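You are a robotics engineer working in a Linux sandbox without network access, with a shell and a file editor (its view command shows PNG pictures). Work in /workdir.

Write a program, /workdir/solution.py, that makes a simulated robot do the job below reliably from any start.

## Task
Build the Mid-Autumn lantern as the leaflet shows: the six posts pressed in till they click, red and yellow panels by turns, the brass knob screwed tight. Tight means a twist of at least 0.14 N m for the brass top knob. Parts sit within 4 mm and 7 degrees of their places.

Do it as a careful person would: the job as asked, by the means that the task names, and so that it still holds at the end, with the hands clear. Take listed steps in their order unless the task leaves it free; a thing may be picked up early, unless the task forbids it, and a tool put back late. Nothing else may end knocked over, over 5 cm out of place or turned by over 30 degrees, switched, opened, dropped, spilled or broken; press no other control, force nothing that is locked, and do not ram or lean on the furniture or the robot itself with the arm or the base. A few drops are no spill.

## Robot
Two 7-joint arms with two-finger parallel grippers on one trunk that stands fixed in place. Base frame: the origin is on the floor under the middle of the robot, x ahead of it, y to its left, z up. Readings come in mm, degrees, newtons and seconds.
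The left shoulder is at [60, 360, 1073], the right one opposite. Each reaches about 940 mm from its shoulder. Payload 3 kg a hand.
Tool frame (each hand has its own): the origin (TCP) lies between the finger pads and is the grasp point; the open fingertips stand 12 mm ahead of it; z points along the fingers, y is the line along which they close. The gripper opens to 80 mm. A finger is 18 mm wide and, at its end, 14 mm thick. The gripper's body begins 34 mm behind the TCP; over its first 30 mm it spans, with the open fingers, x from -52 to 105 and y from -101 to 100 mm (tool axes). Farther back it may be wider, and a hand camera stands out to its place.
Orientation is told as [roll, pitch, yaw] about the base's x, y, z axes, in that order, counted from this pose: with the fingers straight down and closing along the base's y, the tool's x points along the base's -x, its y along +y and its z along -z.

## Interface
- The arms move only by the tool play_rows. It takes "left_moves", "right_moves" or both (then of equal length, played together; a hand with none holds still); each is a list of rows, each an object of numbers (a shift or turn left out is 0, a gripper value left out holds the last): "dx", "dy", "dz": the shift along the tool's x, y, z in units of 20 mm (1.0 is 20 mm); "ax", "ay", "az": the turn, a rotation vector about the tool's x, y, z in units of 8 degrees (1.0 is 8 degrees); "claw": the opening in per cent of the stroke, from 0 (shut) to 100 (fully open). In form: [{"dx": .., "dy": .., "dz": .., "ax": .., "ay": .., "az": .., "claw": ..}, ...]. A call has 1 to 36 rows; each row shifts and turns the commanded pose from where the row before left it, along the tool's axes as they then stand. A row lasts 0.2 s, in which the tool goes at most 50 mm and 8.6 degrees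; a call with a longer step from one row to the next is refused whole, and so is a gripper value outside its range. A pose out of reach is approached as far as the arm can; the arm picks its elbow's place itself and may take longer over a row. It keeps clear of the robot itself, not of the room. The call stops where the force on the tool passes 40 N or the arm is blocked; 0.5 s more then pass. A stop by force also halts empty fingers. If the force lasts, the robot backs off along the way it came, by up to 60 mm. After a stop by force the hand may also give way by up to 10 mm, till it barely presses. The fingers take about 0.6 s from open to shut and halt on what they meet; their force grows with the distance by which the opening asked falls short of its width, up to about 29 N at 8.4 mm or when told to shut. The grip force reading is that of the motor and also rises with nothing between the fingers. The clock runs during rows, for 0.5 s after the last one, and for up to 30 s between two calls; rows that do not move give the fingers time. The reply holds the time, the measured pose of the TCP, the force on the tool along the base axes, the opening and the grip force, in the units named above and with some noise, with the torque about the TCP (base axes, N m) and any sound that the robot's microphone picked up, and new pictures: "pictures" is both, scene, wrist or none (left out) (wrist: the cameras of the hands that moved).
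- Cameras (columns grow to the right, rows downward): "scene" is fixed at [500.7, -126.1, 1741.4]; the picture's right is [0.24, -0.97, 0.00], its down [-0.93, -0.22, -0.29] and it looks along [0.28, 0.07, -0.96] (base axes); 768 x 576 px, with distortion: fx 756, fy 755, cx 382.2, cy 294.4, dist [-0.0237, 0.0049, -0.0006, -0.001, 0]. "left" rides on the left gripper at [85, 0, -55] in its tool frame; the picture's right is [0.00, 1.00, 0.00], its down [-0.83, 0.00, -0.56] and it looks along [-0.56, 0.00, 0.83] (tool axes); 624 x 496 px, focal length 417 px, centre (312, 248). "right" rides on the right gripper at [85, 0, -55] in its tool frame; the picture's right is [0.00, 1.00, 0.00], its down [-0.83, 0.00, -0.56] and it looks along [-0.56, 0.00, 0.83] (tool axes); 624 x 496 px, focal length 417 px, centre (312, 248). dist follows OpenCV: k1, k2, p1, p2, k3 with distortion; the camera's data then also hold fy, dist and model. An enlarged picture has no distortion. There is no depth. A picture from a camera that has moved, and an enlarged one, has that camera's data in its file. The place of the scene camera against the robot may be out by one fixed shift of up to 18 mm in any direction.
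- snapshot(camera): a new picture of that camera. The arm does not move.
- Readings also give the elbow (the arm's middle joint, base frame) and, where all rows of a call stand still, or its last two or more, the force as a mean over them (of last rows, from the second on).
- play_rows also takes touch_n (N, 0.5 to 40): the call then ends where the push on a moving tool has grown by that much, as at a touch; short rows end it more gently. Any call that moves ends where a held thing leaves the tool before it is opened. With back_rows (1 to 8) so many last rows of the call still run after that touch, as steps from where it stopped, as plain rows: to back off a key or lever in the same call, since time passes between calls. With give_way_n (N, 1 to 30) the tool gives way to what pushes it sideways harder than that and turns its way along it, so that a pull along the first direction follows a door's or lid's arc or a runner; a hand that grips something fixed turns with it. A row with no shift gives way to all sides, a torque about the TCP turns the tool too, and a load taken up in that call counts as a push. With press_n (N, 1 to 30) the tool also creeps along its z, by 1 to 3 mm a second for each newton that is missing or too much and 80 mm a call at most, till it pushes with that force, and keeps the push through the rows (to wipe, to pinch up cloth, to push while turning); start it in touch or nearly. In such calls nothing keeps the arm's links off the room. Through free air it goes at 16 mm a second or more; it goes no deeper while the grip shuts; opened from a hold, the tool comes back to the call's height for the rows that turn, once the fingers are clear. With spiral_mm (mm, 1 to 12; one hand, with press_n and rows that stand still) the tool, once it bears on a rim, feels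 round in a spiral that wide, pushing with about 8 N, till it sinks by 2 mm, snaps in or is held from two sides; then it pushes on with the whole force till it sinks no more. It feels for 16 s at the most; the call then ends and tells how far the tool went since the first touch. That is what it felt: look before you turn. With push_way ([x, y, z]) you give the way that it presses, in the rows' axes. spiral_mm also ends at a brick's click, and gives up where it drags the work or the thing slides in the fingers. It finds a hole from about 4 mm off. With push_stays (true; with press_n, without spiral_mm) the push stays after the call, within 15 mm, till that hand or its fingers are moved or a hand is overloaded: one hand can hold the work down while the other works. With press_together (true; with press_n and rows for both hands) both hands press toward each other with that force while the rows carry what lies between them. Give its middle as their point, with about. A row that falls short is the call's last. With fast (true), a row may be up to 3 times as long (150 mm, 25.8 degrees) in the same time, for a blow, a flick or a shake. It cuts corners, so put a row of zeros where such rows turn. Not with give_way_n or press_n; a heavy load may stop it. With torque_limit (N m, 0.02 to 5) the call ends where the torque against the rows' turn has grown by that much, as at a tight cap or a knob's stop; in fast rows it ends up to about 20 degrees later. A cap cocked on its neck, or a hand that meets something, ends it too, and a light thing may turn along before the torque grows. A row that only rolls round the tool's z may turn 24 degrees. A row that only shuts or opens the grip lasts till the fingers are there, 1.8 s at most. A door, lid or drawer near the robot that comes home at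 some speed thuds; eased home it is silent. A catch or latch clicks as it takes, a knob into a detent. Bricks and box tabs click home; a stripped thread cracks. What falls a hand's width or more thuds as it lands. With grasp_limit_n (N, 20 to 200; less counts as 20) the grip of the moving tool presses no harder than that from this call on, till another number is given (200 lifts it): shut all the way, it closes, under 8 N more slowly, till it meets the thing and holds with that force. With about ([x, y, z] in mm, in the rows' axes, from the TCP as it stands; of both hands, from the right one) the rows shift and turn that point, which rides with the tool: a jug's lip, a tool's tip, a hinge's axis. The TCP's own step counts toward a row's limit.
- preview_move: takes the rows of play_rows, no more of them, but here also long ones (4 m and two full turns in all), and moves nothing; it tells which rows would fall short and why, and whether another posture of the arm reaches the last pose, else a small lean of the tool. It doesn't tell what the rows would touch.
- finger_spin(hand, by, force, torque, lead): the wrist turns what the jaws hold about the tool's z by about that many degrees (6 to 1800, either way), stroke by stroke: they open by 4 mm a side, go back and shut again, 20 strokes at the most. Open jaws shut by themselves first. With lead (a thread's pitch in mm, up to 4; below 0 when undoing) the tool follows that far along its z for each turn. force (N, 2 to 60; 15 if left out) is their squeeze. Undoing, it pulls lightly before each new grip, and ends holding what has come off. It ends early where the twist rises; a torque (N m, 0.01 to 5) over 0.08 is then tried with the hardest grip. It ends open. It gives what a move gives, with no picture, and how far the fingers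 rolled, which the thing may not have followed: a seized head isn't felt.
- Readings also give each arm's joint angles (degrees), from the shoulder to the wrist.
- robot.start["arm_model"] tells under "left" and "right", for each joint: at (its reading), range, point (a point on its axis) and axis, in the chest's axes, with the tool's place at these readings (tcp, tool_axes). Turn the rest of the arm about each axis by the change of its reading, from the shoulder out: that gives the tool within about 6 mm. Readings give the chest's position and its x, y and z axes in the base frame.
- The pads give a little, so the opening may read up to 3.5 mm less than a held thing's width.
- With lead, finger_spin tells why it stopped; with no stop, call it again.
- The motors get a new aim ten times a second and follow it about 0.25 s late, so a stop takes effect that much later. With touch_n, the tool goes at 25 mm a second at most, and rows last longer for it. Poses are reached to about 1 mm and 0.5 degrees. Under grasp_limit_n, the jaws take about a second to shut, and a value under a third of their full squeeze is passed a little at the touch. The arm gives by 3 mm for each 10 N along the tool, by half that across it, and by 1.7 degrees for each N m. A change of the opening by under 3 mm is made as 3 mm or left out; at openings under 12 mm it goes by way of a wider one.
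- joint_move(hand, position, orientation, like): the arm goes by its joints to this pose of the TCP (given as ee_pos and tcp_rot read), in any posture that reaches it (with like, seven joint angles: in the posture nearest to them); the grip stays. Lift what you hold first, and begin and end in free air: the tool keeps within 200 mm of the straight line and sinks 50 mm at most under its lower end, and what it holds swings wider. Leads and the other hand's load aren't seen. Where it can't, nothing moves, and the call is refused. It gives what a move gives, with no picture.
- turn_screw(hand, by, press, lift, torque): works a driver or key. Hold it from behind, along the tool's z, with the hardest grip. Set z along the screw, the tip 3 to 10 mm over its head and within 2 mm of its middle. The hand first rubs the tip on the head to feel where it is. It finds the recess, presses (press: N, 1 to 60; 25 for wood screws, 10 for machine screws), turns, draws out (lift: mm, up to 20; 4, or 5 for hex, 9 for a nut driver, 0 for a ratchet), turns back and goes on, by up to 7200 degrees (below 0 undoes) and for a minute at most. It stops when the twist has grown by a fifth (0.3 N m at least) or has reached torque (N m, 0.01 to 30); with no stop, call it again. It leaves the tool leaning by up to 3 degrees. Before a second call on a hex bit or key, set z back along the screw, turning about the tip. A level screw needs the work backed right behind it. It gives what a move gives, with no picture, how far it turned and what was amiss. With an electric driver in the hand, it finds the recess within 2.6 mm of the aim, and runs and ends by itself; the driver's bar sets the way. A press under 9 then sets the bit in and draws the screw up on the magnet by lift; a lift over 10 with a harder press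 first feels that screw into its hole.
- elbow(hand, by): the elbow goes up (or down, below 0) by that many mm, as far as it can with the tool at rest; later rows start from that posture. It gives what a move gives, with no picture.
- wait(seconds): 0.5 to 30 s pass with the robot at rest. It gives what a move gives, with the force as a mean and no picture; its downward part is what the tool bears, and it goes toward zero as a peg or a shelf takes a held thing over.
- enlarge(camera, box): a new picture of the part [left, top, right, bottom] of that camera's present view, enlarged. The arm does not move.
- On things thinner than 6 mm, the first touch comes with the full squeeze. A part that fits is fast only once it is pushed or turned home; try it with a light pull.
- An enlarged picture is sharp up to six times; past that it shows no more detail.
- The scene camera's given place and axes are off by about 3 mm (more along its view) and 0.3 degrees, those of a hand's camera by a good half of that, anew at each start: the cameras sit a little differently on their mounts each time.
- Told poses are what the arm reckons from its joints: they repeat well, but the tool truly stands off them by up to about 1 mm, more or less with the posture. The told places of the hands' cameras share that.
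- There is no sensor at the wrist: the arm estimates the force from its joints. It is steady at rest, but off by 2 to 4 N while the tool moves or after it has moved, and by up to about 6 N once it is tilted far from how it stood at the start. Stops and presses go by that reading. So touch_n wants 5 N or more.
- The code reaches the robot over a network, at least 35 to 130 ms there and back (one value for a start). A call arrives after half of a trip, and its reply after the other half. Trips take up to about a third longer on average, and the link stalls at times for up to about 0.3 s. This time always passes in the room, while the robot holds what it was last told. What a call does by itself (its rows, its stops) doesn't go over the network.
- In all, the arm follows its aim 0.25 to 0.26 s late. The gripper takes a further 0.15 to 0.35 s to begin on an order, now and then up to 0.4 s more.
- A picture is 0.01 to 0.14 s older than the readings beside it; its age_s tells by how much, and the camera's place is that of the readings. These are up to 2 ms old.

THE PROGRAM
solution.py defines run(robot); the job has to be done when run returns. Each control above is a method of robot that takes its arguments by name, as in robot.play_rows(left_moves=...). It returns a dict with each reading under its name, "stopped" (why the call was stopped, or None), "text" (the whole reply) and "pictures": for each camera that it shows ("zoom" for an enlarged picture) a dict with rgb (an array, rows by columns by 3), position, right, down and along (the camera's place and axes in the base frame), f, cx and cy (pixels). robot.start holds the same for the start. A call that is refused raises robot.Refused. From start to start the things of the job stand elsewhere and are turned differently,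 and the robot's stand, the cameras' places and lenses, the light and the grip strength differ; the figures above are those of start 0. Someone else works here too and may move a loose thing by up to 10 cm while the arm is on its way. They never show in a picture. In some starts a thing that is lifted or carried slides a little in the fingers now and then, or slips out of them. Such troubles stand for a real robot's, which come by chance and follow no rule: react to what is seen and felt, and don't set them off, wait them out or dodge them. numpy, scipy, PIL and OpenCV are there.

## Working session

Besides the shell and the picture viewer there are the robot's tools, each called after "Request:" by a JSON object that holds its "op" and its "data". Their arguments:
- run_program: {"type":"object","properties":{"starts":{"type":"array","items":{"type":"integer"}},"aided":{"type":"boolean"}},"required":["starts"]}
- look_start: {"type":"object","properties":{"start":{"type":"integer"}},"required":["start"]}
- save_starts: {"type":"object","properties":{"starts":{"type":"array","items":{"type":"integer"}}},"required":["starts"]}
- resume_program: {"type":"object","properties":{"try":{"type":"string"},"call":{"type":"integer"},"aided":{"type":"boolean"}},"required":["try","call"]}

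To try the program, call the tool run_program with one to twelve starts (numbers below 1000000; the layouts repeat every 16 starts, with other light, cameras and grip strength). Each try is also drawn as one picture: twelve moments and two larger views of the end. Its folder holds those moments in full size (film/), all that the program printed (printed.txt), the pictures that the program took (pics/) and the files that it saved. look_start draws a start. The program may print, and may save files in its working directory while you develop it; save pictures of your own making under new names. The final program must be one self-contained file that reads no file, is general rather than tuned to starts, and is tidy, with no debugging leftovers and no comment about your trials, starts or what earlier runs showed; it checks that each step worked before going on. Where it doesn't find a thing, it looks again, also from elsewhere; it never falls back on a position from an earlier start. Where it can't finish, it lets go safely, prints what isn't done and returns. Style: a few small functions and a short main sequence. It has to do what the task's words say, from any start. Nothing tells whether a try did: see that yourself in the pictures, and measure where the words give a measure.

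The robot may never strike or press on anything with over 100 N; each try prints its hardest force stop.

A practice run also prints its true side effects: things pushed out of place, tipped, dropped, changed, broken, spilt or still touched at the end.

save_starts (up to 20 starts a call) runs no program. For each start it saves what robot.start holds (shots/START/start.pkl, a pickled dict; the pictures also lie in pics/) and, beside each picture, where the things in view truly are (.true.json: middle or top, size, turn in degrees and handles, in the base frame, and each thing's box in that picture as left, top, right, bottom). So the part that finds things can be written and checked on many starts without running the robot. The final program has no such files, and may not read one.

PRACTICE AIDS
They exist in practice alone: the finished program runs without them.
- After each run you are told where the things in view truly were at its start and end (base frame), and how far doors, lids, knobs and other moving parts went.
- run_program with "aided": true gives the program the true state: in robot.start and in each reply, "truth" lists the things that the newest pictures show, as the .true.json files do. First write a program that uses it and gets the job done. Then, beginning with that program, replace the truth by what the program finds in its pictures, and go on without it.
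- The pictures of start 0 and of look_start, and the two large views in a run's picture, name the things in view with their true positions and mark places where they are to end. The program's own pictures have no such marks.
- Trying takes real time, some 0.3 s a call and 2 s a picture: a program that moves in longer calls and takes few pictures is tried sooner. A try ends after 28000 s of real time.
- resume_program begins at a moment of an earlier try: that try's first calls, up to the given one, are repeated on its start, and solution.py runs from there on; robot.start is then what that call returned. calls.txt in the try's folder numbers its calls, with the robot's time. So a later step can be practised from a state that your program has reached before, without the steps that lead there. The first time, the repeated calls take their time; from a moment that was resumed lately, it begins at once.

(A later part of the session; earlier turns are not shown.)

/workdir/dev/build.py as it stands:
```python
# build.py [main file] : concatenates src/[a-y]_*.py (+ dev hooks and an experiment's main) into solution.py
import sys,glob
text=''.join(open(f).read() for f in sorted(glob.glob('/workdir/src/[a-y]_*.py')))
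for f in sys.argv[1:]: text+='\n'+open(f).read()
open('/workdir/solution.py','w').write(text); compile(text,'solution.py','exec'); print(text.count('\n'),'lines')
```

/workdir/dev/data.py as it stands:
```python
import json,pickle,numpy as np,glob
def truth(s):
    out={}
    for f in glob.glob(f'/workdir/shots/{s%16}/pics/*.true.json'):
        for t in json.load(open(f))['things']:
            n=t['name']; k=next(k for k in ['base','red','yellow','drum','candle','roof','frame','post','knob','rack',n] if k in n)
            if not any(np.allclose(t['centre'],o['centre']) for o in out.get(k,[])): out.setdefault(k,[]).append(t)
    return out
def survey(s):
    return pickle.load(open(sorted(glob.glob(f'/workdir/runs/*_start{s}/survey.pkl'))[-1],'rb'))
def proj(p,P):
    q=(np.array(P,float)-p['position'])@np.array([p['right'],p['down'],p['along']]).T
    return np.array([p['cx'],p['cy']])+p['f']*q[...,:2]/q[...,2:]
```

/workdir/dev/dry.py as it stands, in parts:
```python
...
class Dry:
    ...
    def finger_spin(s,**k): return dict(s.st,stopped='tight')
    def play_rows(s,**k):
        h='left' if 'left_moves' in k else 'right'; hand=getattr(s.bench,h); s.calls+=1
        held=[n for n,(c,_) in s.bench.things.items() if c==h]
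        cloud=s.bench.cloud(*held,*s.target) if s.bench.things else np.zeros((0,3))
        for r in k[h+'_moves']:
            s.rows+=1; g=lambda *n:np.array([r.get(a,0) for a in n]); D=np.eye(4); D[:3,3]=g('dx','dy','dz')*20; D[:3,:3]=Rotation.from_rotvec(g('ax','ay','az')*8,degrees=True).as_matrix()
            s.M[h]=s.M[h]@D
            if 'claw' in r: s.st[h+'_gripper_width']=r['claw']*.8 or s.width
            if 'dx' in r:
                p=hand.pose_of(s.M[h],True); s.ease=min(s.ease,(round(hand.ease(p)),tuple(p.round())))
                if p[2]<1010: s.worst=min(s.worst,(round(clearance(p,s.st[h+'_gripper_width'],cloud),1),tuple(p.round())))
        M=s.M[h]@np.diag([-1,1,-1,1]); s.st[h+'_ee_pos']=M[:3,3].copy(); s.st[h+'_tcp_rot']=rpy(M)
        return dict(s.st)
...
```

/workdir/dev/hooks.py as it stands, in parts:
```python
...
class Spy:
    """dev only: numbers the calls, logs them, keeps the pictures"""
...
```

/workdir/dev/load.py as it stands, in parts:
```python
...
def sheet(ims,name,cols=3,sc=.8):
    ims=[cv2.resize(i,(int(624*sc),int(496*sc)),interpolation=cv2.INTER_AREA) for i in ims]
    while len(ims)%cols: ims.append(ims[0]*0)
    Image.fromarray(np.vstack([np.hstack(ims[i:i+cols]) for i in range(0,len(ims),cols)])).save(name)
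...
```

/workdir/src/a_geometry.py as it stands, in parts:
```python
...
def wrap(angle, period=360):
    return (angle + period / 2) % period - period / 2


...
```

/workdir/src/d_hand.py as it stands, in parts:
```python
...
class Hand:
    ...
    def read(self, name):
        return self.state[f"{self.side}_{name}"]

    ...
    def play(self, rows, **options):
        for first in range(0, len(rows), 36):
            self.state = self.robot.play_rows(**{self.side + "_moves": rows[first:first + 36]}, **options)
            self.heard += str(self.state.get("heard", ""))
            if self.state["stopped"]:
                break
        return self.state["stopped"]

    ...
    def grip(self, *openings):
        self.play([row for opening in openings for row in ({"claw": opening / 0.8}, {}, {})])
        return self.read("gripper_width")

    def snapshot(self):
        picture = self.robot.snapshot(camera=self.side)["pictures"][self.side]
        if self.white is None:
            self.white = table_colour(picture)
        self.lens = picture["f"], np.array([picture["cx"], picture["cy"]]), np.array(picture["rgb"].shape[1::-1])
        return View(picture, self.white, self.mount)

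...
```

```bash
cd /workdir; head -5 runs/029_start39/printed.txt | cut -c1-220; sed -n '1,200p' runs/029_start39/log.txt | awk '$1>=655 && $1<=745' | sed 's/ q\[[^]]*\]//; s/play_rows//; s/ {}//' | cut -c1-110 | grep -v snapshot | awk 'NR%1==0' | head -90
```

```text
turn 932.6 147.4 F [0.7, 4.0, 10.9] w 21.0   [-0.07 -0.08 -0.07] [-0.05 -0.06] [-0.07 -0.07] [(822.0, -86.0), (929.0, 60.0)]
turn 931.9 147.3 F [6.6, 3.0, 9.8] w 20.8   [0.09 0.1  0.12] [0.18 0.23] [0.14 0.14] [(822.0, -85.0), (928.0, 161.0)]
turn 932.4 3.4 F [-4.1, 5.7, 12.7] w 20.6   [-0.01  0.   -0.01] [0.04 0.01] [0.05 0.04] [(822.0, -85.0), (928.0, 116.0)]
turn 931.5 -44.8 F [0.8, 6.4, 12.4] w 20.6   [-0.21 -0.2  -0.21] [-0.25 -0.26] [-0.27 -0.27] [(822.0, -85.0), (928.0, 67.0)]
turn 931.6 -92.6 F [0.1, 3.8, 11.7] w 20.6   [-0.01 -0.02 -0.05] [-0.1  -0.11] [-0.15 -0.14] [(822.0, -85.0), (928.0, 19.0)]
655 l  3 t1091.6 [627.9, -103.0, 932.1] [0.6, -1.5, 2.9] F[1.1, 1.9, 0.5] w20.6 g30.8   [7.4s]
656 l  4 t1093.0 [628.8, -102.7, 931.9] [0.4, -1.7, 3.0] F[-1.5, 4.5, 12.5] w20.6 g30.7   [10.0s]
657 l  3 t1094.2 [629.5, -102.1, 931.5] [1.3, -0.8, -44.8] F[0.8, 6.4, 12.4] w20.6 g31.2   [9.7s]
658 l  1 t1095.0 [629.6, -102.2, 931.4] [1.3, -0.9, -44.8] F[1.0, 5.9, 11.9] w20.6 g30.9   [5.6s]
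659 l  1 t1095.7 [629.5, -102.3, 931.3] [1.3, -0.9, -44.8] F[1.0, 6.1, 12.0] w20.6 g31.4   [5.5s]
660 l  4 t1097.2 [627.6, -103.2, 931.4] [1.2, -0.4, -44.9] F[0.0, 2.6, -0.2] w20.6 g31.5   [10.8s]
661 l  1 t1098.0 [627.6, -103.2, 931.4] [1.2, -0.4, -44.9] F[-0.1, 2.3, -0.1] w20.6 g30.9   [5.3s]
662 l  3 t1099.3 [627.7, -103.6, 931.7] [1.2, -0.4, -44.9] F[1.4, 1.4, 1.2] w28.6 g0.1   [6.3s]
663 l  1 t1100.1 [627.6, -103.5, 931.7] [1.2, -0.4, -44.9] F[1.2, 1.4, 1.3] w28.6 g0.1   [1.5s]
665 l  3 t1101.8 [627.9, -103.3, 931.7] [1.2, -0.4, -44.9] F[2.0, 2.0, 0.3] w20.6 g30.9   [8.4s]
666 l  4 t1103.2 [628.0, -103.4, 931.7] [1.2, -0.7, -44.9] F[-2.7, 5.5, 13.4] w20.6 g31.1   [9.4s]
667 l  3 t1104.3 [628.7, -103.5, 931.6] [1.4, 0.5, -92.6] F[0.1, 3.8, 11.7] w20.6 g31.1   [9.5s]
668 l  1 t1105.2 [628.7, -103.5, 931.6] [1.4, 0.5, -92.6] F[-0.3, 3.9, 12.1] w20.6 g31.3   [6.5s]
669 l  1 t1105.9 [628.7, -103.6, 931.6] [1.4, 0.5, -92.7] F[0.1, 3.7, 11.8] w20.6 g30.7   [4.4s]
670 l  4 t1107.4 [627.6, -103.9, 931.5] [1.2, 0.7, -92.8] F[4.1, 1.1, -0.2] w20.6 g30.5   [10.1s]
671 l  1 t1108.2 [627.7, -103.9, 931.5] [1.2, 0.7, -92.8] F[2.1, 1.3, 0.0] w20.6 g31.3   [5.5s]
672 l  3 t1109.6 [627.7, -103.9, 931.5] [1.2, 0.7, -92.8] F[1.9, 0.4, -0.8] w28.6 g0.0   [5.1s]
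673 l  1 t1110.3 [627.7, -103.9, 931.5] [1.2, 0.7, -92.8] F[1.8, 0.6, -0.7] w28.6 g0.1   [1.2s]
675 l  3 t1112.0 [627.7, -103.9, 931.5] [1.2, 0.7, -92.8] F[2.1, 0.7, -0.9] w20.6 g31.3   [8.2s]
676 l  4 t1113.4 [627.8, -104.0, 931.5] [1.2, 0.7, -92.7] F[-1.2, 3.5, 11.1] w20.6 g31.0   [11.1s]
677 l  3 t1114.6 [628.1, -103.8, 930.0] [0.4, 1.3, -140.4] F[0.4, 0.0, 9.7] w21.2 g30.9   [9.9s]
678 l  1 t1115.3 [628.1, -103.8, 930.0] [0.4, 1.3, -140.5] F[-0.5, 0.5, 9.9] w21.0 g31.0   [5.5s]
679 l  1 t1116.1 [628.1, -103.8, 930.0] [0.4, 1.3, -140.5] F[-0.2, 0.3, 10.2] w21.0 g31.6   [5.0s]
680 l  4 t1118.2 [627.6, -103.5, 930.8] [0.1, 1.2, -140.8] F[0.5, -0.5, -3.2] w21.0 g30.9   [13.7s]
681 l  1 t1119.0 [627.5, -103.5, 931.9] [0.2, 1.3, -140.8] F[2.1, 0.2, -2.1] w21.0 g30.8   [3.3s]
682 l  3 t1121.2 [627.4, -103.4, 931.4] [0.1, 1.3, -140.8] F[-0.2, 1.6, -1.4] w29.2 g0.0   [4.7s]
683 l  1 t1121.9 [627.5, -103.5, 931.8] [0.2, 1.3, -140.8] F[-0.1, 1.5, -1.6] w29.2 g0.1   [1.2s]
685 l  3 t1123.6 [627.3, -103.2, 931.8] [0.2, 1.3, -140.8] F[-1.6, 2.4, -1.0] w21.0 g31.1   [7.0s]
686 l  4 t1125.0 [627.4, -103.4, 931.7] [0.3, 1.3, -140.8] F[-3.9, 4.9, 12.2] w21.0 g30.6   [10.4s]
687 l  3 t1126.1 [628.8, -104.4, 930.5] [-0.5, 1.4, 171.9] F[0.0, 4.3, 10.3] w20.8 g31.2   [9.9s]
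688 l  1 t1126.9 [628.8, -104.4, 930.5] [-0.5, 1.4, 171.8] F[0.1, 4.0, 9.8] w20.8 g31.4   [5.2s]
689 l  1 t1127.7 [628.8, -104.4, 930.5] [-0.5, 1.4, 171.7] F[0.3, 3.6, 9.9] w20.8 g30.5   [5.1s]
690 l  4 t1129.8 [627.9, -103.7, 930.7] [-0.7, 0.9, 171.3] F[0.5, 1.5, 1.1] w20.8 g31.8   [14.6s]
691 l  1 t1131.3 [627.4, -103.5, 932.2] [-0.8, 0.9, 171.3] F[2.9, 1.8, -0.8] w20.8 g31.4   [10.1s]
692 l  3 t1133.7 [627.3, -103.6, 931.7] [-0.8, 0.9, 171.3] F[0.0, -0.7, 0.2] w28.8 g0.0   [8.3s]
693 l  1 t1134.4 [627.4, -103.7, 932.0] [-0.8, 0.9, 171.3] F[0.1, -0.6, -0.2] w28.8 g0.0   [1.2s]
695 l  3 t1136.1 [627.5, -103.3, 931.9] [-0.8, 0.9, 171.3] F[0.8, 2.0, 0.3] w20.8 g31.2   [7.6s]
696 l  4 t1137.5 [627.7, -103.4, 931.8] [-0.6, 1.2, 171.4] F[-2.5, 5.2, 12.8] w20.6 g30.9   [8.8s]
697 l  3 t1138.7 [627.6, -106.4, 931.5] [-0.9, 0.5, 123.6] F[0.0, -2.1, 11.8] w21.2 g31.2   [10.2s]
698 l  1 t1139.4 [627.6, -106.4, 931.5] [-0.9, 0.5, 123.6] F[0.4, -2.4, 11.6] w21.2 g30.8   [5.7s]
699 l  1 t1140.2 [627.6, -106.4, 931.5] [-0.9, 0.5, 123.5] F[-0.4, -2.2, 11.9] w21.2 g31.2   [5.5s]
700 l  4 t1141.6 [627.2, -104.3, 931.7] [-0.9, 0.1, 123.4] F[0.7, -1.4, -0.4] w21.2 g31.1   [11.2s]
701 l  1 t1142.4 [627.2, -104.1, 931.7] [-0.9, 0.0, 123.4] F[0.5, -1.9, -0.3] w21.2 g31.0   [5.8s]
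702 l  3 t1143.9 [627.7, -103.3, 931.8] [-1.4, -0.2, 122.9] F[1.4, 0.7, 1.2] w29.2 g0.0   [6.6s]
703 l  1 t1144.7 [627.7, -103.3, 931.8] [-1.4, -0.2, 122.9] F[1.4, 0.6, 1.0] w29.2 g0.1   [1.2s]
705 l  3 t1146.2 [627.5, -103.5, 931.7] [-1.4, -0.2, 122.9] F[0.3, -0.2, 1.2] w21.2 g31.2   [7.1s]
706 l  4 t1147.6 [627.6, -103.6, 931.6] [-1.4, 0.1, 122.9] F[-2.3, 3.5, 12.7] w21.2 g30.4   [9.4s]
707 l  4 t1149.0 [627.6, -103.6, 931.6] [-1.3, -0.1, 122.9] F[0.6, 1.0, 1.3] w21.2 g31.1   [9.5s]
708 l  3 t1150.5 [627.6, -103.7, 932.1] [-1.3, -0.1, 122.9] F[1.4, 0.9, -0.7] w29.2 g0.0   [6.3s]
709 l  13 t1153.7 [627.6, -103.8, 932.0] [0.2, -1.2, 27.2] F[-0.2, 1.4, -1.4] w29.2 g0.0   [4.4s]
710 l  3 t1155.3 [627.6, -104.1, 931.8] [0.2, -1.2, 27.2] F[1.2, -1.7, -1.1] w21.0 g31.1   [8.6s]
711 l  5 t1156.9 [627.7, -104.1, 931.7] [0.1, -1.3, 27.1] F[-3.8, 1.5, 12.1] w21.0 g30.9   [12.9s]
712 l  3 t1158.0 [628.9, -103.1, 928.6] [0.7, -1.3, -20.4] F[2.1, 1.1, 8.1] w21.2 g31.1   [8.0s]
713 l  1 t1158.8 [628.9, -103.1, 928.6] [0.7, -1.3, -20.5] F[2.2, 0.6, 8.0] w21.2 g31.0   [5.7s]
714 l  1 t1159.6 [628.9, -103.1, 928.6] [0.7, -1.3, -20.5] F[2.1, 0.7, 8.2] w21.2 g30.8   [5.3s]
715 l  4 t1161.7 [628.1, -103.7, 932.0] [0.9, -0.9, -20.7] F[1.9, 0.8, 0.1] w21.2 g31.3   [14.2s]
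716 l  1 t1162.5 [628.0, -103.7, 931.6] [0.9, -0.9, -20.7] F[1.6, 0.8, 0.0] w21.2 g31.4   [4.7s]
717 l  3 t1164.7 [627.6, -103.6, 931.6] [0.9, -0.9, -20.7] F[1.5, 0.5, 0.4] w29.4 g0.0   [7.1s]
718 l  1 t1165.5 [627.5, -103.8, 931.2] [0.9, -0.9, -20.7] F[1.0, 0.4, 0.3] w29.4 g0.0   [1.2s]
720 l  3 t1167.1 [627.9, -103.1, 931.5] [1.0, -0.9, -20.7] F[3.1, 2.0, 0.2] w21.0 g30.5   [8.2s]
721 l  4 t1168.5 [628.0, -103.2, 931.4] [1.0, -1.2, -20.7] F[-0.8, 5.6, 12.6] w21.0 g31.0   [9.9s]
722 l  3 t1169.7 [629.3, -104.4, 929.6] [1.2, -0.4, -68.7] F[5.4, 0.7, 7.9] w21.4 g31.1   [10.4s]
723 l  1 t1170.5 [629.3, -104.4, 929.6] [1.2, -0.4, -68.7] F[5.2, 0.9, 8.1] w21.4 g30.8   [6.5s]
724 l  1 t1171.2 [629.2, -104.4, 929.6] [1.2, -0.4, -68.7] F[5.1, 1.1, 8.1] w21.4 g31.3   [4.6s]
725 l  4 t1173.4 [627.4, -103.7, 931.5] [1.1, 0.1, -68.9] F[2.3, 1.0, -2.7] w21.4 g30.9   [13.0s]
726 l  1 t1174.1 [627.4, -103.7, 931.4] [1.1, 0.1, -68.9] F[2.0, 1.1, -2.8] w21.4 g31.1   [4.5s]
727 l  3 t1176.5 [627.3, -103.7, 931.2] [1.1, 0.1, -68.9] F[0.9, 0.2, 0.5] w29.4 g0.0   [8.4s]
728 l  1 t1177.2 [627.3, -103.7, 931.4] [1.1, 0.1, -68.9] F[1.1, 0.2, 0.4] w29.4 g0.1   [1.1s]
730 l  3 t1178.9 [627.3, -103.7, 931.4] [1.1, 0.1, -68.9] F[1.0, 0.4, 0.2] w21.2 g30.3   [6.5s]
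731 l  4 t1180.3 [627.5, -103.8, 931.4] [1.1, -0.3, -68.9] F[-3.1, 4.3, 13.2] w21.2 g30.4   [9.2s]
732 l  3 t1181.5 [629.7, -104.3, 930.1] [1.1, 0.8, -116.6] F[6.0, -2.2, 9.5] w21.0 g30.9   [10.2s]
733 l  1 t1182.3 [629.6, -104.3, 930.1] [1.1, 0.8, -116.6] F[5.7, -1.6, 10.3] w21.0 g30.7   [5.8s]
734 l  1 t1183.0 [629.6, -104.3, 930.1] [1.1, 0.8, -116.6] F[5.6, -1.4, 10.6] w21.0 g31.1   [5.7s]
735 l  4 t1185.3 [627.6, -103.2, 930.4] [0.6, 1.1, -116.8] F[2.0, 0.4, -2.9] w21.0 g31.0   [16.2s]
736 l  1 t1186.1 [627.6, -103.1, 930.4] [0.6, 1.1, -116.8] F[1.9, 0.6, -3.3] w21.0 g31.1   [4.9s]
737 l  3 t1188.4 [628.0, -103.5, 931.0] [0.6, 1.1, -116.8] F[2.3, 0.7, 1.0] w29.2 g0.1   [7.2s]
738 l  1 t1189.2 [628.0, -103.5, 931.1] [0.6, 1.1, -116.8] F[2.2, 0.7, 1.5] w29.2 g0.0   [1.2s]
740 l  3 t1190.9 [627.8, -103.3, 931.1] [0.7, 1.1, -116.8] F[0.3, 1.5, 1.1] w21.2 g31.0   [7.5s]
741 l  4 t1192.2 [627.8, -103.4, 931.0] [0.7, 1.0, -116.9] F[-1.7, 4.0, 12.4] w21.2 g31.8   [8.7s]
742 l  3 t1193.4 [629.1, -105.1, 929.7] [-0.1, 1.3, -164.9] F[0.9, -0.7, 6.8] w19.9 g31.3   [9.9s]
743 l  1 t1194.2 [629.1, -105.0, 929.7] [-0.1, 1.3, -164.8] F[1.3, -2.3, 6.4] w19.9 g31.3   [5.1s]
744 l  1 t1195.0 [629.1, -104.9, 929.7] [-0.1, 1.3, -164.8] F[0.9, -1.9, 6.6] w19.9 g30.9   [4.0s]
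745 l  4 t1197.1 [627.6, -103.5, 931.2] [-0.3, 1.4, -164.8] F[2.7, -0.1, -1.0] w18.5 g30.7   [11.6s]
```

View /workdir/runs/029_start39/film.png

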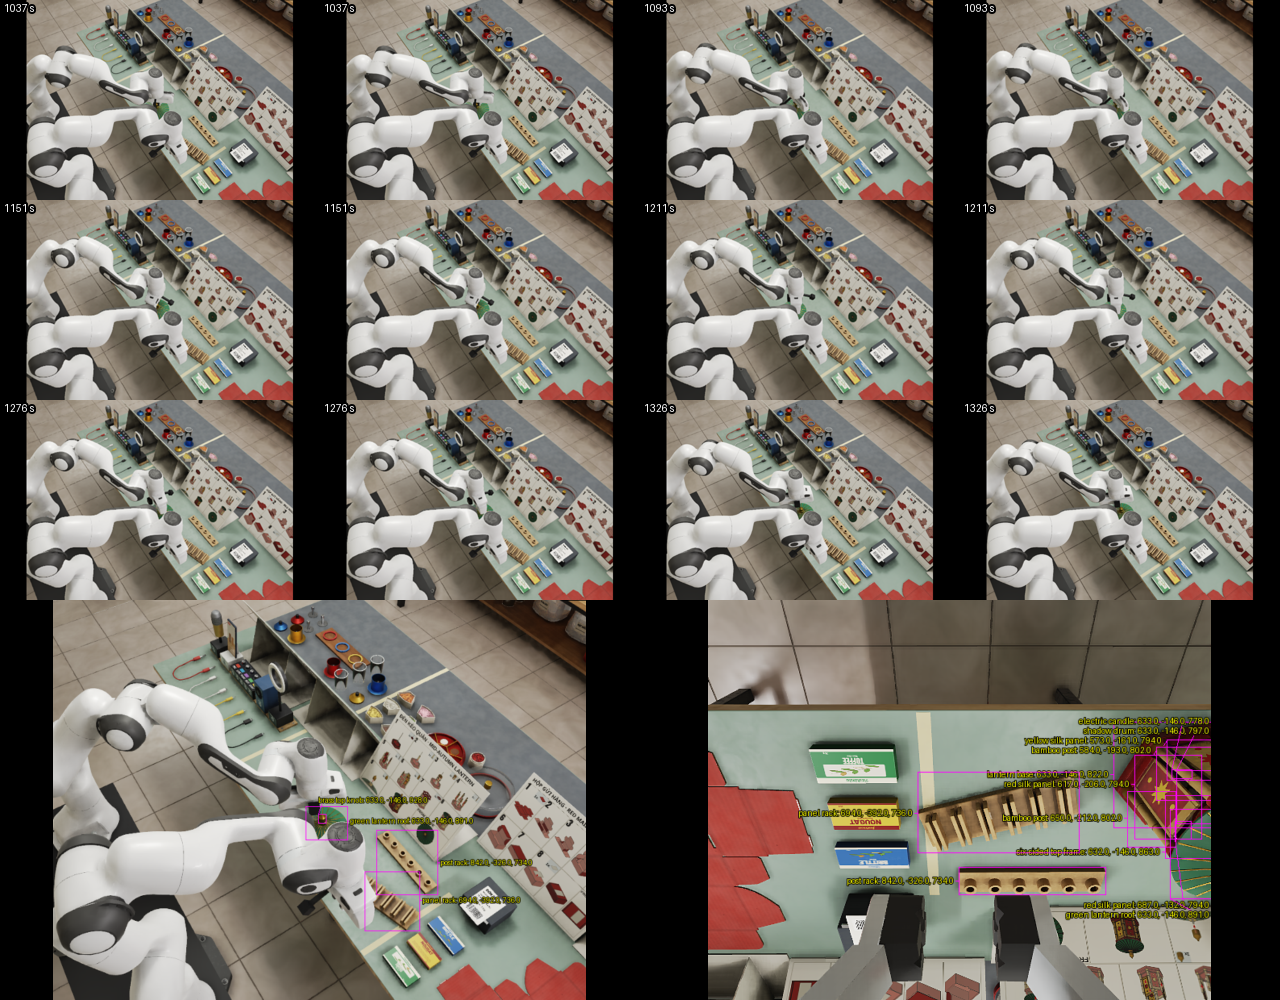

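```bash
cd /workdir
cat > dev/x11.py <<'E'
def base(robot):
    r=robot.snapshot(camera='left')
    t={t['name'][-4:]:t for t in r['truth']}
    return t['base']['centre'][:2],t['base']['yaw'],t['knob']['yaw'],wrap(t['knob']['yaw']-t['base']['yaw'])
def run(robot):
    robot=Spy(robot,655); h=Hand(robot,'left')
    h.play([{'az':3}]*3+[{}]); h.grip(29); print(base(robot))
    for mm in (0,0,0,0,0,0,0,2,2,2,4,4,4,6,6,6,8,8,8,11,11):
        h.grip(0)
        if mm: h.play([{'dz':mm/40},{'dz':mm/40},{}])
        f0,t0=h.read('wrist_force')[2],h.read('wrist_torque')[2]
        h.play([{'az':1}]*3); f1,t1,z=h.read('wrist_force')[2],h.read('wrist_torque')[2],h.read('ee_pos')[2]
        h.grip(29); f2,t2=h.read('wrist_force')[2],h.read('wrist_torque')[2]
        print(mm,'F %.1f %.1f'%(f0-f2,f1-f2),'T before %.2f opened %.2f'%(t1-t0,t1-t2),z,base(robot),h.heard)
        h.play([{'dz':-mm/20},{'az':-3},{}])
E
python dev/build.py dev/hooks.py dev/x11.py
```

```text
1019 lines
```

Request:
{"op": "resume_program", "data": {"try": "029_start39", "call": 655, "aided": true}}

```text
start 39: the program ran to its end; ended at 1236 s after 122 calls; force stops 0; side effects: none; picture: runs/030_start39/film.png
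truly, at the start (base frame, mm): lantern base middle [822.0, -95.0, 822.0], turned -85.0 degrees; red silk panel middle [667.0, -301.0, 790.0], turned 17.0 degrees; yellow silk panel middle [699.0, -408.0, 790.0], turned 17.0 degrees; red silk panel middle [677.0, -335.0, 790.0], turned 17.0 degrees; shadow drum middle [718.0, 284.0, 759.0], turned 148.0 degrees; yellow silk panel middle [710.0, -445.0, 790.0], turned 17.0 degrees; red silk panel middle [688.0, -372.0, 790.0], turned 17.0 degrees; yellow silk panel middle [721.0, -483.0, 790.0], turned 17.0 degrees; green lantern roof middle [805.0, 145.0, 741.0], turned -90.0 degrees; electric candle middle [586.0, 184.0, 762.0], turned 128.0 degrees; six-sided top frame middle [631.0, 47.0, 727.0], turned -86.0 degrees; bamboo post middle [841.0, -221.0, 797.0], turned 0.0 degrees; bamboo post middle [842.0, -263.0, 797.0], turned 0.0 degrees; bamboo post middle [842.0, -305.0, 797.0], turned 0.0 degrees; bamboo post middle [842.0, -347.0, 797.0], turned 0.0 degrees; bamboo post middle [843.0, -389.0, 797.0], turned 0.0 degrees
truly, at the end (base frame, mm): lantern base middle [629.0, -108.0, 822.0], turned 79.0 degrees; shadow drum middle [629.0, -108.0, 797.0], turned -127.0 degrees; red silk panel middle [588.0, -155.0, 794.0], turned 139.0 degrees; yellow silk panel middle [647.0, -161.0, 794.0], turned -161.0 degrees; green lantern roof middle [629.0, -107.0, 891.0], turned 44.0 degrees; bamboo post middle [643.0, -41.0, 802.0], turned 167.0 degrees; bamboo post middle [680.0, -153.0, 802.0], turned 167.0 degrees; bamboo post middle [616.0, -175.0, 802.0], turned -163.0 degrees; brass top knob middle [629.0, -108.0, 928.0], turned 155.0 degrees; panel rack middle [694.0, -392.0, 736.0], turned -73.0 degrees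; post rack middle [842.0, -326.0, 734.0], turned -90.0 degrees; toffee middle [612.0, -590.0, 728.0], turned -90.0 degrees; lantern leaflet middle [1014.0, -170.0, 853.0], turned -90.0 degrees; nougat middle [696.0, -590.0, 728.0], turned -90.0 degrees
([628.0, -106.0], -90.0, 43.0, 133.0)
0 F 1.7 0.0 T before -0.25 opened 0.00 931.4 ([627.0, -106.0], -91.0, 20.0, 111.0) 
0 F -0.6 -1.5 T before -0.10 opened 0.03 931.4 ([628.0, -106.0], -107.0, -4.0, 103.0) 
0 F 2.6 -0.1 T before -0.18 opened 0.00 931.8 ([627.0, -106.0], -119.0, -22.0, 97.0) 
0 F 1.1 0.8 T before 0.25 opened 0.06 932.0 ([627.0, -106.0], -142.0, -45.0, 97.0) 
0 F 1.6 2.1 T before 0.15 opened 0.02 931.3 ([627.0, -105.0], -166.0, -69.0, 97.0) 
0 F 2.4 1.7 T before 0.17 opened 0.16 931.9 ([625.0, -105.0], 172.0, -91.0, 97.0) 
0 F 1.1 2.9 T before 0.19 opened 0.24 931.6 ([631.0, -104.0], 150.0, -113.0, 97.0) 
2 F 3.3 4.6 T before 0.09 opened 0.19 931.7 ([627.0, -106.0], 138.0, -135.0, 87.0) 
2 F 3.1 4.5 T before 0.12 opened 0.21 931.6 ([628.0, -106.0], 117.0, -158.0, 85.0) 
2 F 4.8 3.5 T before 0.06 opened 0.11 931.9 ([627.0, -105.0], 111.0, -164.0, 85.0) 
4 F 7.0 5.3 T before 0.15 opened 0.19 931.9 ([627.0, -103.0], 109.0, -166.0, 85.0) 
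4 F 8.0 7.7 T before 0.11 opened 0.22 931.4 ([627.0, -104.0], 94.0, 174.0, 80.0) 
4 F 6.3 4.2 T before 0.12 opened 0.18 931.0 ([629.0, -103.0], 84.0, 162.0, 78.0) 
6 F 8.3 7.7 T before 0.39 opened 0.24 930.6 ([628.0, -104.0], 84.0, 161.0, 77.0) 
6 F 11.5 11.7 T before 0.15 opened 0.23 931.5 ([631.0, -104.0], 83.0, 160.0, 77.0) 
6 F 9.0 6.4 T before 0.10 opened 0.10 930.2 ([628.0, -107.0], 79.0, 156.0, 77.0) 
8 F 12.4 11.1 T before 0.07 opened 0.10 931.5 ([629.0, -108.0], 79.0, 156.0, 77.0) 
8 F 13.0 9.9 T before 0.12 opened 0.08 931.5 ([629.0, -108.0], 79.0, 155.0, 76.0) 
8 F 13.6 12.2 T before 0.30 opened 0.11 931.5 ([629.0, -108.0], 79.0, 155.0, 76.0) 
11 F 17.5 14.2 T before 0.17 opened 0.09 930.3 ([629.0, -108.0], 79.0, 155.0, 76.0) 
11 F 17.8 14.9 T before 0.11 opened 0.09 930.5 ([629.0, -108.0], 79.0, 155.0, 76.0)
```

```bash
cd /workdir
for s in 38 46 43 32; do echo "#### $s"; tail -22 runs/026_start$s/full.txt | cut -c1-170; done
```

```text
#### 38
plan post 0 right (0, 111, 0, 0, 12, 14) [10.3, 10.7] [ 790.  -473.1  843.    45.     0. ] [688.17 -56.41 847.61  67.91   0.  ]
picked post 0 11.8
   in hand [-2.44 -0.02  0.42] 0.9024390243902439
   steer 18 [0.54 0.75]
   steer 12 [-0.98 -0.3 ]
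   steer 7 [0.09 0.25]
   steer 2.5 [0.33 0.45]
   short 1.7980051609816883 [-0.2, 0.7, 4.0]
   pressed 8 [-2.8, -1.3, 16.4] snap
   sits [ 0.12 -0.01  0.  ] 0.9390243902439024
== 7 install post 1 call 178 t 360.9 real 724
plan post 1 right (0, 111, 0, 0, 12, 14) [10.3, 11.1] [ 790.  -431.1  843.    45.     0. ] [625.42 -30.82 847.61  37.96   0.  ]
picked post 1 11.8
   in hand [0.8  0.26 1.17] 0.8780487804878049
   steer 18 [1.11 1.12]
   steer 12 [-0.4  -0.49]
   steer 7 [ 0.49 -0.17]
   steer 2.5 [-0.5   0.35]
   short 1.3597141489910882 [-2.2, 1.5, 0.3]
   pressed 20 [-7.9, -1.2, 35.2] 
TROUBLE install post 1 it did not click call 204
STOP still holds post 1
#### 46
way [ 718.3 -117.8  720. ] [ 635. -100.  720.] [ 10.  17.  25.  32.  40.  48.  55.  63.  70.  78.  85.  88.  88.  89.  89.  90.  91.  91.  92.  93.  95.  97.  99. 101.]
plan frame left (34, 13.5, 0, 0, 6.2, 14) [11.0, 11.2] [ 585.99  -63.73  733.44 -154.17    0.  ] [ 600.56  143.    733.5  -150.      0.  ]
picked frame 7.0
lying knob [ 629.3 -223.8] -67.80000000000003 [0.9018694625960456, 1.0]
plan lying knob right (0, 14.5, 0, 0, 21.0, 14) [10.7, 11.0] [ 629.3 -223.8  734.5  -67.8    0. ] [610.   40.  734.5 150.    0. ]
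picked lying knob 21.0
plan base right (0, 190, 160, 20, 4.7, 25) [10.8, 11.2] [ 801.59 -135.61  910.    202.63   20.  ] [ 635.   -100.    910.    199.33   20.  ]
picked base 4.8
== 5 calibrate base call 115 t 246.9 real 489
right mount [ 1.76  1.55 -2.17  0.01  0.13  0.05] 0.7520833333333333 [ 633.55 -100.72  719.87] 38.4120102737196
== 6 install post 0 call 123 t 265.9 real 521
plan post 0 right (0, 111, 0, -22, 12, 14) [7.3, 10.4] [ 829.6  -485.58  843.     28.8   -22.  ] [686.84 -58.47 847.87 -81.59 -22.  ]
picked post 0 12.0
   in hand [ 1.33  0.2  -0.14] 0.8536585365853658
   steer 18 [-0.53  0.11]
   steer 12 [-0.61  0.22]
   steer 7 [0.54 0.46]
   steer 2.5 [-0.4  -0.41]
   short 0.22242113043978406 [0.5, -0.4, -0.6]
   pressed 20 [-4.7, -2.9, 34.8] 
TROUBLE install post 0 it did not click call 149
STOP still holds post 0
#### 43
   steer 2.5 [0.17 0.22]
   short 4.422572378579616 [0.0, 0.7, 2.3]
   in hand [-1.91 -0.45  4.39] 0.8181818181818182
   steer 18 [ 0.1  -0.23]
   steer 12 [-0.33 -0.35]
   steer 7 [0.14 0.58]
   steer 2.5 [-0.15 -0.49]
   short 4.316041699270045 [-1.7, 0.3, 3.0]
   in hand [-1.46 -0.18  4.43] 0.8311688311688312
   steer 18 [-0.51 -0.19]
   steer 12 [-0.07  0.54]
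   steer 7 [-0.24  0.17]
   steer 2.5 [-0.14  0.15]
   short 4.261203395693769 [-1.1, -1.3, 3.0]
   in hand [-1.32 -0.19  4.43] 0.8157894736842105
   steer 18 [0.54 0.17]
   steer 12 [0.71 0.55]
   steer 7 [-0.2 -0. ]
   steer 2.5 [-0.27 -0.39]
   short 4.362860631474973 [0.8, 0.0, 1.5]
TROUBLE install post 0 it does not go into its place call 225
STOP still holds post 0
#### 32
   steer 12 [0.07 0.14]
   steer 7 [-0.    0.07]
   steer 2.5 [-0.06  0.29]
   short 2.627192554269868 [-0.2, 0.5, 0.8]
   pressed 8 [-2.9, -2.6, 14.3] snap
   sits [ 0.28 -0.06  0.  ] 0.8536585365853658
== 10 install post 4 call 242 t 446.8 real 970
plan post 4 right (0, 111, 0, 0, 12, 14) [10.6, 10.8] [ 756.67 -240.82  843.     46.3     0.  ] [656.57 -34.36 847.95  48.26  -0.  ]
picked post 4 11.6
   in hand [-2.57  0.04  2.08] 0.9375
   steer 18 [1.59 0.35]
   steer 12 [ 0.29 -0.14]
   steer 7 [-0.13 -0.12]
   steer 2.5 [-0.35 -0.18]
   short 2.0215947046131078 [-0.6, -0.7, 3.5]
   pressed 12 [-3.5, -2.1, 22.6] snap
   sits [0.49 0.03 0.  ] 0.975609756097561
== 11 install post 5 call 271 t 491.8 real 1083
plan post 5 right (0, 111, 0, 0, 12, 14) [10.5, 10.2] [ 755.72 -198.83  843.      1.3     0.  ] [701.56  16.23 847.95  48.31  -0.  ]
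picked post 5 12.1
TROUBLE install post 5 it is not between the fingers call 282
STOP still holds post 5
```

```bash
cd /workdir && L(){ awk -v a=$2 -v b=$3 '/^[0-9]/{n=$1} n>=a && n<=b' runs/026_start$1/log.txt | sed 's/ q\[[^]]*\]//; s/play_rows//; s/ {}//; s/\[[0-9.]*s\]//; s/; the comm.*//' | cut -c1-150; }; echo 38; L 38 186 204; echo 46; L 46 140 149; echo 32; L 32 274 283; echo 43;  L 43 136 160
```

```text
38
186 r  3 t372.8 [792.5, -434.9, 843.4] [-0.1, 0.2, 44.9] F[0.1, 0.0, -0.7] w11.8 g33.3   
187 r  4 t374.2 [792.1, -434.8, 869.0] [-0.1, 0.2, 44.9] F[-0.9, 0.5, 0.4] w11.8 g32.9   
188 r  18 t378.3 [625.7, -30.5, 1055.7] [0.0, 0.2, 38.2] F[-0.5, 0.2, -1.2] w11.8 g32.4   
189 r  4 t379.7 [625.6, -31.4, 985.6] [0.0, 0.2, 37.8] F[-1.2, 0.7, 0.3] w11.8 g32.9   
190 r enlarge 0 {'camera': 'right', 'box': [82, 131, 542, 496]} ['stopped', '1.36 times; it has an f, cx and cy of its own', 'truth'] 
   fit [190] [625.77 -30.94 875.77] rpy[ 0.01 -0.16 37.8 ] moved[-0.41 -0.37  1.17] agree 0.88
191 r enlarge 0 {'camera': 'right', 'box': [32, 0, 398, 291]} ['stopped', '1.70 times; it has an f, cx and cy of its own', 'truth'] 
   fit [191] [634.85 -97.91 719.61] rpy[ 0.    0.   37.96] moved[-0.07 -0.38  0.  ] agree 0.95
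192 r  3 t381.3 [625.6, -31.2, 986.0] [-0.2, 0.7, 37.8] F[-0.6, 0.7, 0.1] w11.8 g32.8   
193 r  7 {'touch_n': 6} t386.6 [625.6, -31.7, 875.9] [-0.2, 0.7, 37.8] F[-0.8, 1.7, -0.2] w11.8 g33.3   
194 r  5 {'touch_n': 6} t388.2 [625.8, -29.5, 870.4] [-0.2, 0.7, 37.8] F[-1.5, 1.1, -0.2] w11.8 g33.1   
195 r  4 {'touch_n': 6} t389.5 [625.3, -30.3, 865.2] [-0.2, 0.7, 37.8] F[-1.0, 1.4, 0.5] w11.8 g33.5   
196 r  4 {'touch_n': 6} t390.9 [626.4, -30.1, 860.9] [-0.2, 0.7, 37.8] F[-0.9, 1.3, 0.1] w11.8 g32.9   
197 r  6 {'touch_n': 6} t392.6 [625.7, -29.9, 850.7] [-0.2, 0.7, 37.8] F[-1.9, 1.7, 0.3] w11.8 g32.2   
198 r  3 {'touch_n': 6} t393.7 [625.7, -30.1, 847.8] [-0.1, 0.5, 37.7] F[-2.1, 2.0, -1.8] w11.8 g32.8 stopped in row 2 (right hand): the force on the 
199 r  3 {'touch_n': 6} t394.9 [625.7, -30.1, 847.8] [-0.1, 0.6, 37.7] F[-2.2, 1.5, 0.3] w11.8 g33.0   
200 r  5 t396.4 [626.3, -29.6, 847.7] [-0.2, 0.6, 37.7] F[-5.8, -0.1, 16.9] w11.8 g32.8   
201 r  4 t397.8 [627.1, -29.0, 847.7] [-0.2, 0.4, 37.7] F[-7.1, -0.8, 22.1] w11.8 g32.7   
202 r  4 t399.1 [627.5, -28.5, 847.6] [-0.3, 0.1, 37.7] F[-7.5, -0.9, 28.5] w11.8 g33.1   
203 r  4 t400.5 [628.2, -27.7, 847.4] [-0.3, -0.2, 37.6] F[-7.9, -1.2, 35.2] w11.8 g33.7   
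204 r  9 t402.8 [626.1, -30.1, 847.5] [-0.1, 0.4, 37.9] F[-1.2, 1.7, -2.6] w11.8 g32.9   
46
140 r  4 {'touch_n': 6} t302.0 [686.1, -54.1, 867.3] [-0.1, -23.1, -81.5] F[0.4, -1.2, 1.3] w12.0 g32.3   
141 r  4 {'touch_n': 6} t303.5 [687.1, -54.9, 862.2] [-0.1, -23.1, -81.5] F[1.2, 0.7, 1.3] w12.0 g32.0   
142 r  6 {'touch_n': 6} t305.3 [686.5, -54.2, 851.5] [-0.1, -23.1, -81.5] F[-0.5, 0.2, 2.2] w12.0 g32.2   
143 r  3 {'touch_n': 6} t306.5 [686.6, -54.2, 848.1] [-0.1, -23.0, -81.4] F[0.8, -0.6, -0.2] w12.0 g32.3 stopped in row 3 (right hand): the force on t
144 r  3 {'touch_n': 6} t307.7 [686.5, -54.2, 848.2] [-0.1, -23.0, -81.4] F[0.5, -0.4, -0.6] w12.0 g32.0   
145 r  5 t309.4 [687.4, -53.8, 847.9] [-0.1, -23.1, -81.5] F[-2.9, -2.3, 14.3] w12.0 g32.0   
146 r  4 t310.8 [687.8, -53.4, 847.8] [0.1, -23.2, -81.6] F[-3.1, -2.8, 20.6] w12.0 g32.1   
147 r  4 t312.3 [688.6, -53.0, 847.8] [0.3, -23.1, -81.7] F[-4.0, -3.1, 27.7] w12.0 g31.5   
148 r  4 t313.7 [689.3, -52.6, 847.6] [0.5, -23.1, -81.7] F[-4.7, -2.9, 34.8] w12.0 g31.6   
149 r  9 t316.2 [686.9, -54.2, 847.7] [0.0, -22.8, -81.6] F[1.4, 0.8, -0.7] w12.0 g32.1   
32
274 r  9 t496.9 [755.0, -199.2, 954.8] [-0.1, -0.1, 1.4] F[0.4, 0.9, 0.8] w25.7 g0.1   
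275 r enlarge 0 {'camera': 'right', 'box': [226, 102, 401, 241]} ['stopped', '3.57 times; it has an f, cx and cy of its own', 'truth'] 
   fit [275] [ 755.49 -202.4   732.  ] rpy[0.  0.  1.3] moved[-0.05 -0.17  0.  ] agree 0.91
276 r  3 t498.4 [755.0, -199.0, 954.9] [-0.1, -0.1, 1.4] F[0.3, 0.9, 0.7] w25.7 g0.1   
277 r  5 t500.0 [754.9, -202.6, 874.5] [-0.1, 0.1, 1.4] F[-0.8, -0.2, 1.4] w25.7 g0.1   
278 r  4 {'touch_n': 6} t502.3 [754.5, -202.4, 842.3] [-0.1, 0.1, 1.4] F[-0.5, -0.2, 0.1] w25.7 g0.1   
279 r  3 t504.0 [754.5, -202.5, 842.4] [-0.1, 0.1, 1.4] F[-0.5, -0.3, 0.1] w12.1 g36.9   
280 r  4 t505.4 [755.0, -202.5, 867.3] [-0.1, 0.1, 1.4] F[0.2, -0.7, -0.9] w5.3 g37.0   
281 r  14 t508.9 [701.0, 16.2, 1055.2] [0.2, 0.1, 48.2] F[0.4, -0.3, -1.4] w5.3 g36.8   
282 r  4 t510.3 [701.4, 15.9, 985.2] [0.2, 0.1, 48.2] F[0.4, 0.1, -1.2] w5.3 g36.9   
283 r snapshot 0 {'camera': 'scene'} ['stopped', 'taken', 'truth'] 
43
136 l  4 t283.6 [633.5, -99.0, 953.9] [0.0, 35.0, 159.2] F[2.5, 3.0, 0.1] w29.2 g0.1   
137 l  36 t291.4 [482.4, 449.9, 1079.8] [0.0, -0.2, -0.5] F[1.1, 1.6, 3.0] w29.2 g0.1   
138 l  3 t292.6 [479.5, 450.4, 1079.4] [0.1, 0.1, 0.2] F[0.7, -0.8, 1.4] w29.2 g0.0   
139 r  14 t296.1 [478.3, -10.2, 978.7] [-0.3, 0.1, 14.2] F[0.0, 0.2, 1.7] w80.0 g0.0   
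140 r enlarge 0 {'camera': 'right', 'box': [60, 162, 281, 338]} ['stopped', '2.82 times; it has an f, cx and cy of its own', 'truth'] 
141 r  9 t298.6 [540.8, -252.9, 978.5] [-0.2, 0.1, 14.3] F[-1.3, -1.7, 0.2] w80.0 g0.1   
142 r enlarge 0 {'camera': 'right', 'box': [346, 162, 568, 339]} ['stopped', '2.80 times; it has an f, cx and cy of its own', 'truth'] 
143 r  32 t305.8 [624.0, -226.1, 988.2] [-0.1, 29.7, -175.8] F[-1.7, 0.6, 2.6] w80.0 g0.1   
144 r enlarge 0 {'camera': 'right', 'box': [22, 135, 301, 356]} ['stopped', '2.24 times; it has an f, cx and cy of its own', 'truth'] 
145 r  9 t308.4 [605.0, 23.5, 988.7] [0.2, 30.0, -175.8] F[-0.2, -1.8, 0.2] w80.0 g0.1   
146 r enlarge 0 {'camera': 'right', 'box': [324, 136, 601, 357]} ['stopped', '2.24 times; it has an f, cx and cy of its own', 'truth'] 
   fit [140, 142, 144, 146] [636.51 -98.75 720.  ] rpy[ 0.    0.   39.55] moved[1.51 1.25 0.  ] agree 0.41
   fit [140, 142, 144, 146] [635.08 -98.71 720.08] rpy[ 0.    0.   39.56] moved[-1.44  0.04  0.08] agree 0.76
147 r preview_move 8 every row is in reach 
148 r preview_move 5 every row is in reach 
149 r  16 t314.4 [809.5, -455.0, 954.5] [0.2, 11.8, 142.2] F[-1.2, 0.0, 0.9] w80.0 g0.0   
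150 r enlarge 0 {'camera': 'right', 'box': [237, 163, 382, 279]} ['stopped', '4.28 times; it has an f, cx and cy of its own', 'truth'] 
   fit [150] [ 813.93 -458.15  732.  ] rpy[  0.    0.  142.2] moved[-0.25 -0.08  0.  ] agree 0.70
151 r  3 t316.5 [809.5, -454.9, 954.7] [0.2, 11.9, 142.3] F[-1.2, -0.1, 1.0] w25.6 g0.0   
152 r  5 t318.1 [813.1, -458.0, 874.3] [0.2, 11.9, 142.3] F[1.2, 0.8, 0.9] w25.6 g0.1   
153 r  4 {'touch_n': 6} t320.4 [812.9, -458.6, 842.7] [0.2, 11.9, 142.3] F[0.0, -0.4, 2.0] w25.6 g0.2   
154 r  3 t322.0 [812.9, -458.6, 842.7] [0.2, 11.9, 142.3] F[0.0, -0.3, 2.1] w11.6 g33.8   
155 r  4 t323.4 [813.0, -458.4, 866.8] [0.2, 11.9, 142.3] F[-2.8, 0.6, 0.2] w11.6 g33.8   
156 r  18 t327.6 [687.0, -55.3, 1056.2] [-0.2, 12.2, -170.6] F[0.8, 0.9, 1.4] w11.6 g33.6   
157 r  4 t329.0 [687.2, -55.0, 986.0] [0.0, 11.9, -170.6] F[0.7, 0.2, 1.0] w11.6 g33.3   
158 r enlarge 0 {'camera': 'right', 'box': [115, 183, 509, 496]} ['stopped', '1.58 times; it has an f, cx and cy of its own', 'truth'] 
   fit [158] [688.68 -54.14 878.1 ] rpy[  -0.21    0.09 -170.6 ] moved[1.98 0.89 3.1 ] agree 0.81
159 r enlarge 0 {'camera': 'right', 'box': [242, 157, 468, 336]} ['stopped', '2.76 times; it has an f, cx and cy of its own', 'truth'] 
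   fit [159] [635.22 -98.57 720.08] rpy[ 0.   0.  39.6] moved[-0.37  0.05  0.  ] agree 0.89
160 r  3 t330.7 [686.1, -55.7, 985.8] [0.0, 11.9, -170.6] F[1.5, 0.6, 1.4] w11.6 g34.2   
```

```bash
cd /workdir && grep -E '^(198|199) ' runs/026_start38/log.txt | cut -c150-330; grep -E '^(143|144) ' runs/026_start46/log.txt | cut -c150-330; grep -c snap runs/026_start43/log.txt; grep -h 'snap ' runs/026_start*/log.txt | grep -v snapshot | grep touch | wc -l;  grep -h 'snap ' runs/026_start*/log.txt | grep -v snapshot | wc -l; grep -h ' snap ' runs/026_start43/log.txt | cut -c1-60; ls runs/026_start32/pics | tail -4; ls runs/026_start45/pics | tail -6; tail -12 runs/026_start45/log.txt | cut -c1-230 | sed 's/ q\[[^]]*\]//'
cat > tmp/k2.py <<'E'
exec(open('/workdir/dev/load.py').read())
import os
def pic(run,k): return np.array(Image.open(sorted(glob.glob(f'/workdir/runs/{run}/pics/*.png'))[k]).convert('RGB'))
ims=[np.array(Image.open('runs/026_start43/f0158.jpg')),np.array(Image.open('runs/026_start38/f0190.jpg')),pic('026_start32',-1),pic('026_start45',-5),pic('026_start45',-4),pic('026_start45',-3)]
sheet(ims,'tmp/m.png',3,.85)
E
python tmp/k2.py
```

```text
-2.8] stopped in row 2 (right hand): the force on the tool changed by as much as was asked; the commanded pose now l snap [4.0s]
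2.8]   [4.0s]
1.3, 118.6] stopped in row 3 (right hand): the force on the tool changed by as much as was asked; the commanded pose now l snap [3.7s]
1.3, 118.7]   [3.9s]
11
2
44
325_left.json
325_left.png
326_right.json
326_right.png
173_scene.json
173_scene.png
174_left.json
174_left.png
175_right.json
175_right.png
134 r play_rows 3 {} t269.3 [771.7, -370.4, 843.3] [0.0, 11.8, 122.1] F[2.4, -0.1, 1.6] w12.0 g30.5   [3.4s]
135 r play_rows 4 {} t270.7 [771.2, -370.7, 868.0] [0.0, 11.8, 122.1] F[1.5, 0.9, 0.7] w12.0 g30.2   [2.9s]
136 r play_rows 19 {} t272.0 [771.3, -370.9, 984.1] [0.0, 11.8, 122.1] F[0.9, -0.2, 0.1] w0.0 g21.7 stopped in row 4 (right hand): the held thing left the tool; the commanded pose is n
137 r play_rows 3 {} t274.0 [771.4, -370.8, 984.6] [0.0, 11.8, 122.0] F[1.0, 0.2, -0.1] w80.0 g0.0   [2.9s]
138 r play_rows 3 {} t275.2 [771.3, -370.8, 1005.0] [0.0, 11.8, 122.0] F[0.7, -0.1, 0.6] w80.0 g0.0   [1.6s]
139 r play_rows 20 {} t279.8 [620.0, -470.5, 1084.9] [0.1, 9.8, 0.2] F[2.1, 0.9, 0.7] w80.0 g0.1   [6.7s]
140 r snapshot 0 {'camera': 'right'} ['stopped', 'taken', 'truth'] [3.8s]
141 r play_rows 7 {} t281.9 [619.9, -270.4, 1085.3] [0.1, 9.8, 0.2] F[1.1, -0.3, -0.1] w80.0 g0.0   [2.8s]
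142 r snapshot 0 {'camera': 'right'} ['stopped', 'taken', 'truth'] [1.0s]
143 r snapshot 0 {'camera': 'scene'} ['stopped', 'taken', 'truth'] [1.9s]
144 l snapshot 0 {'camera': 'left'} ['stopped', 'taken', 'truth'] [1.1s]
145 r snapshot 0 {'camera': 'right'} ['stopped', 'taken', 'truth'] [1.0s]
```

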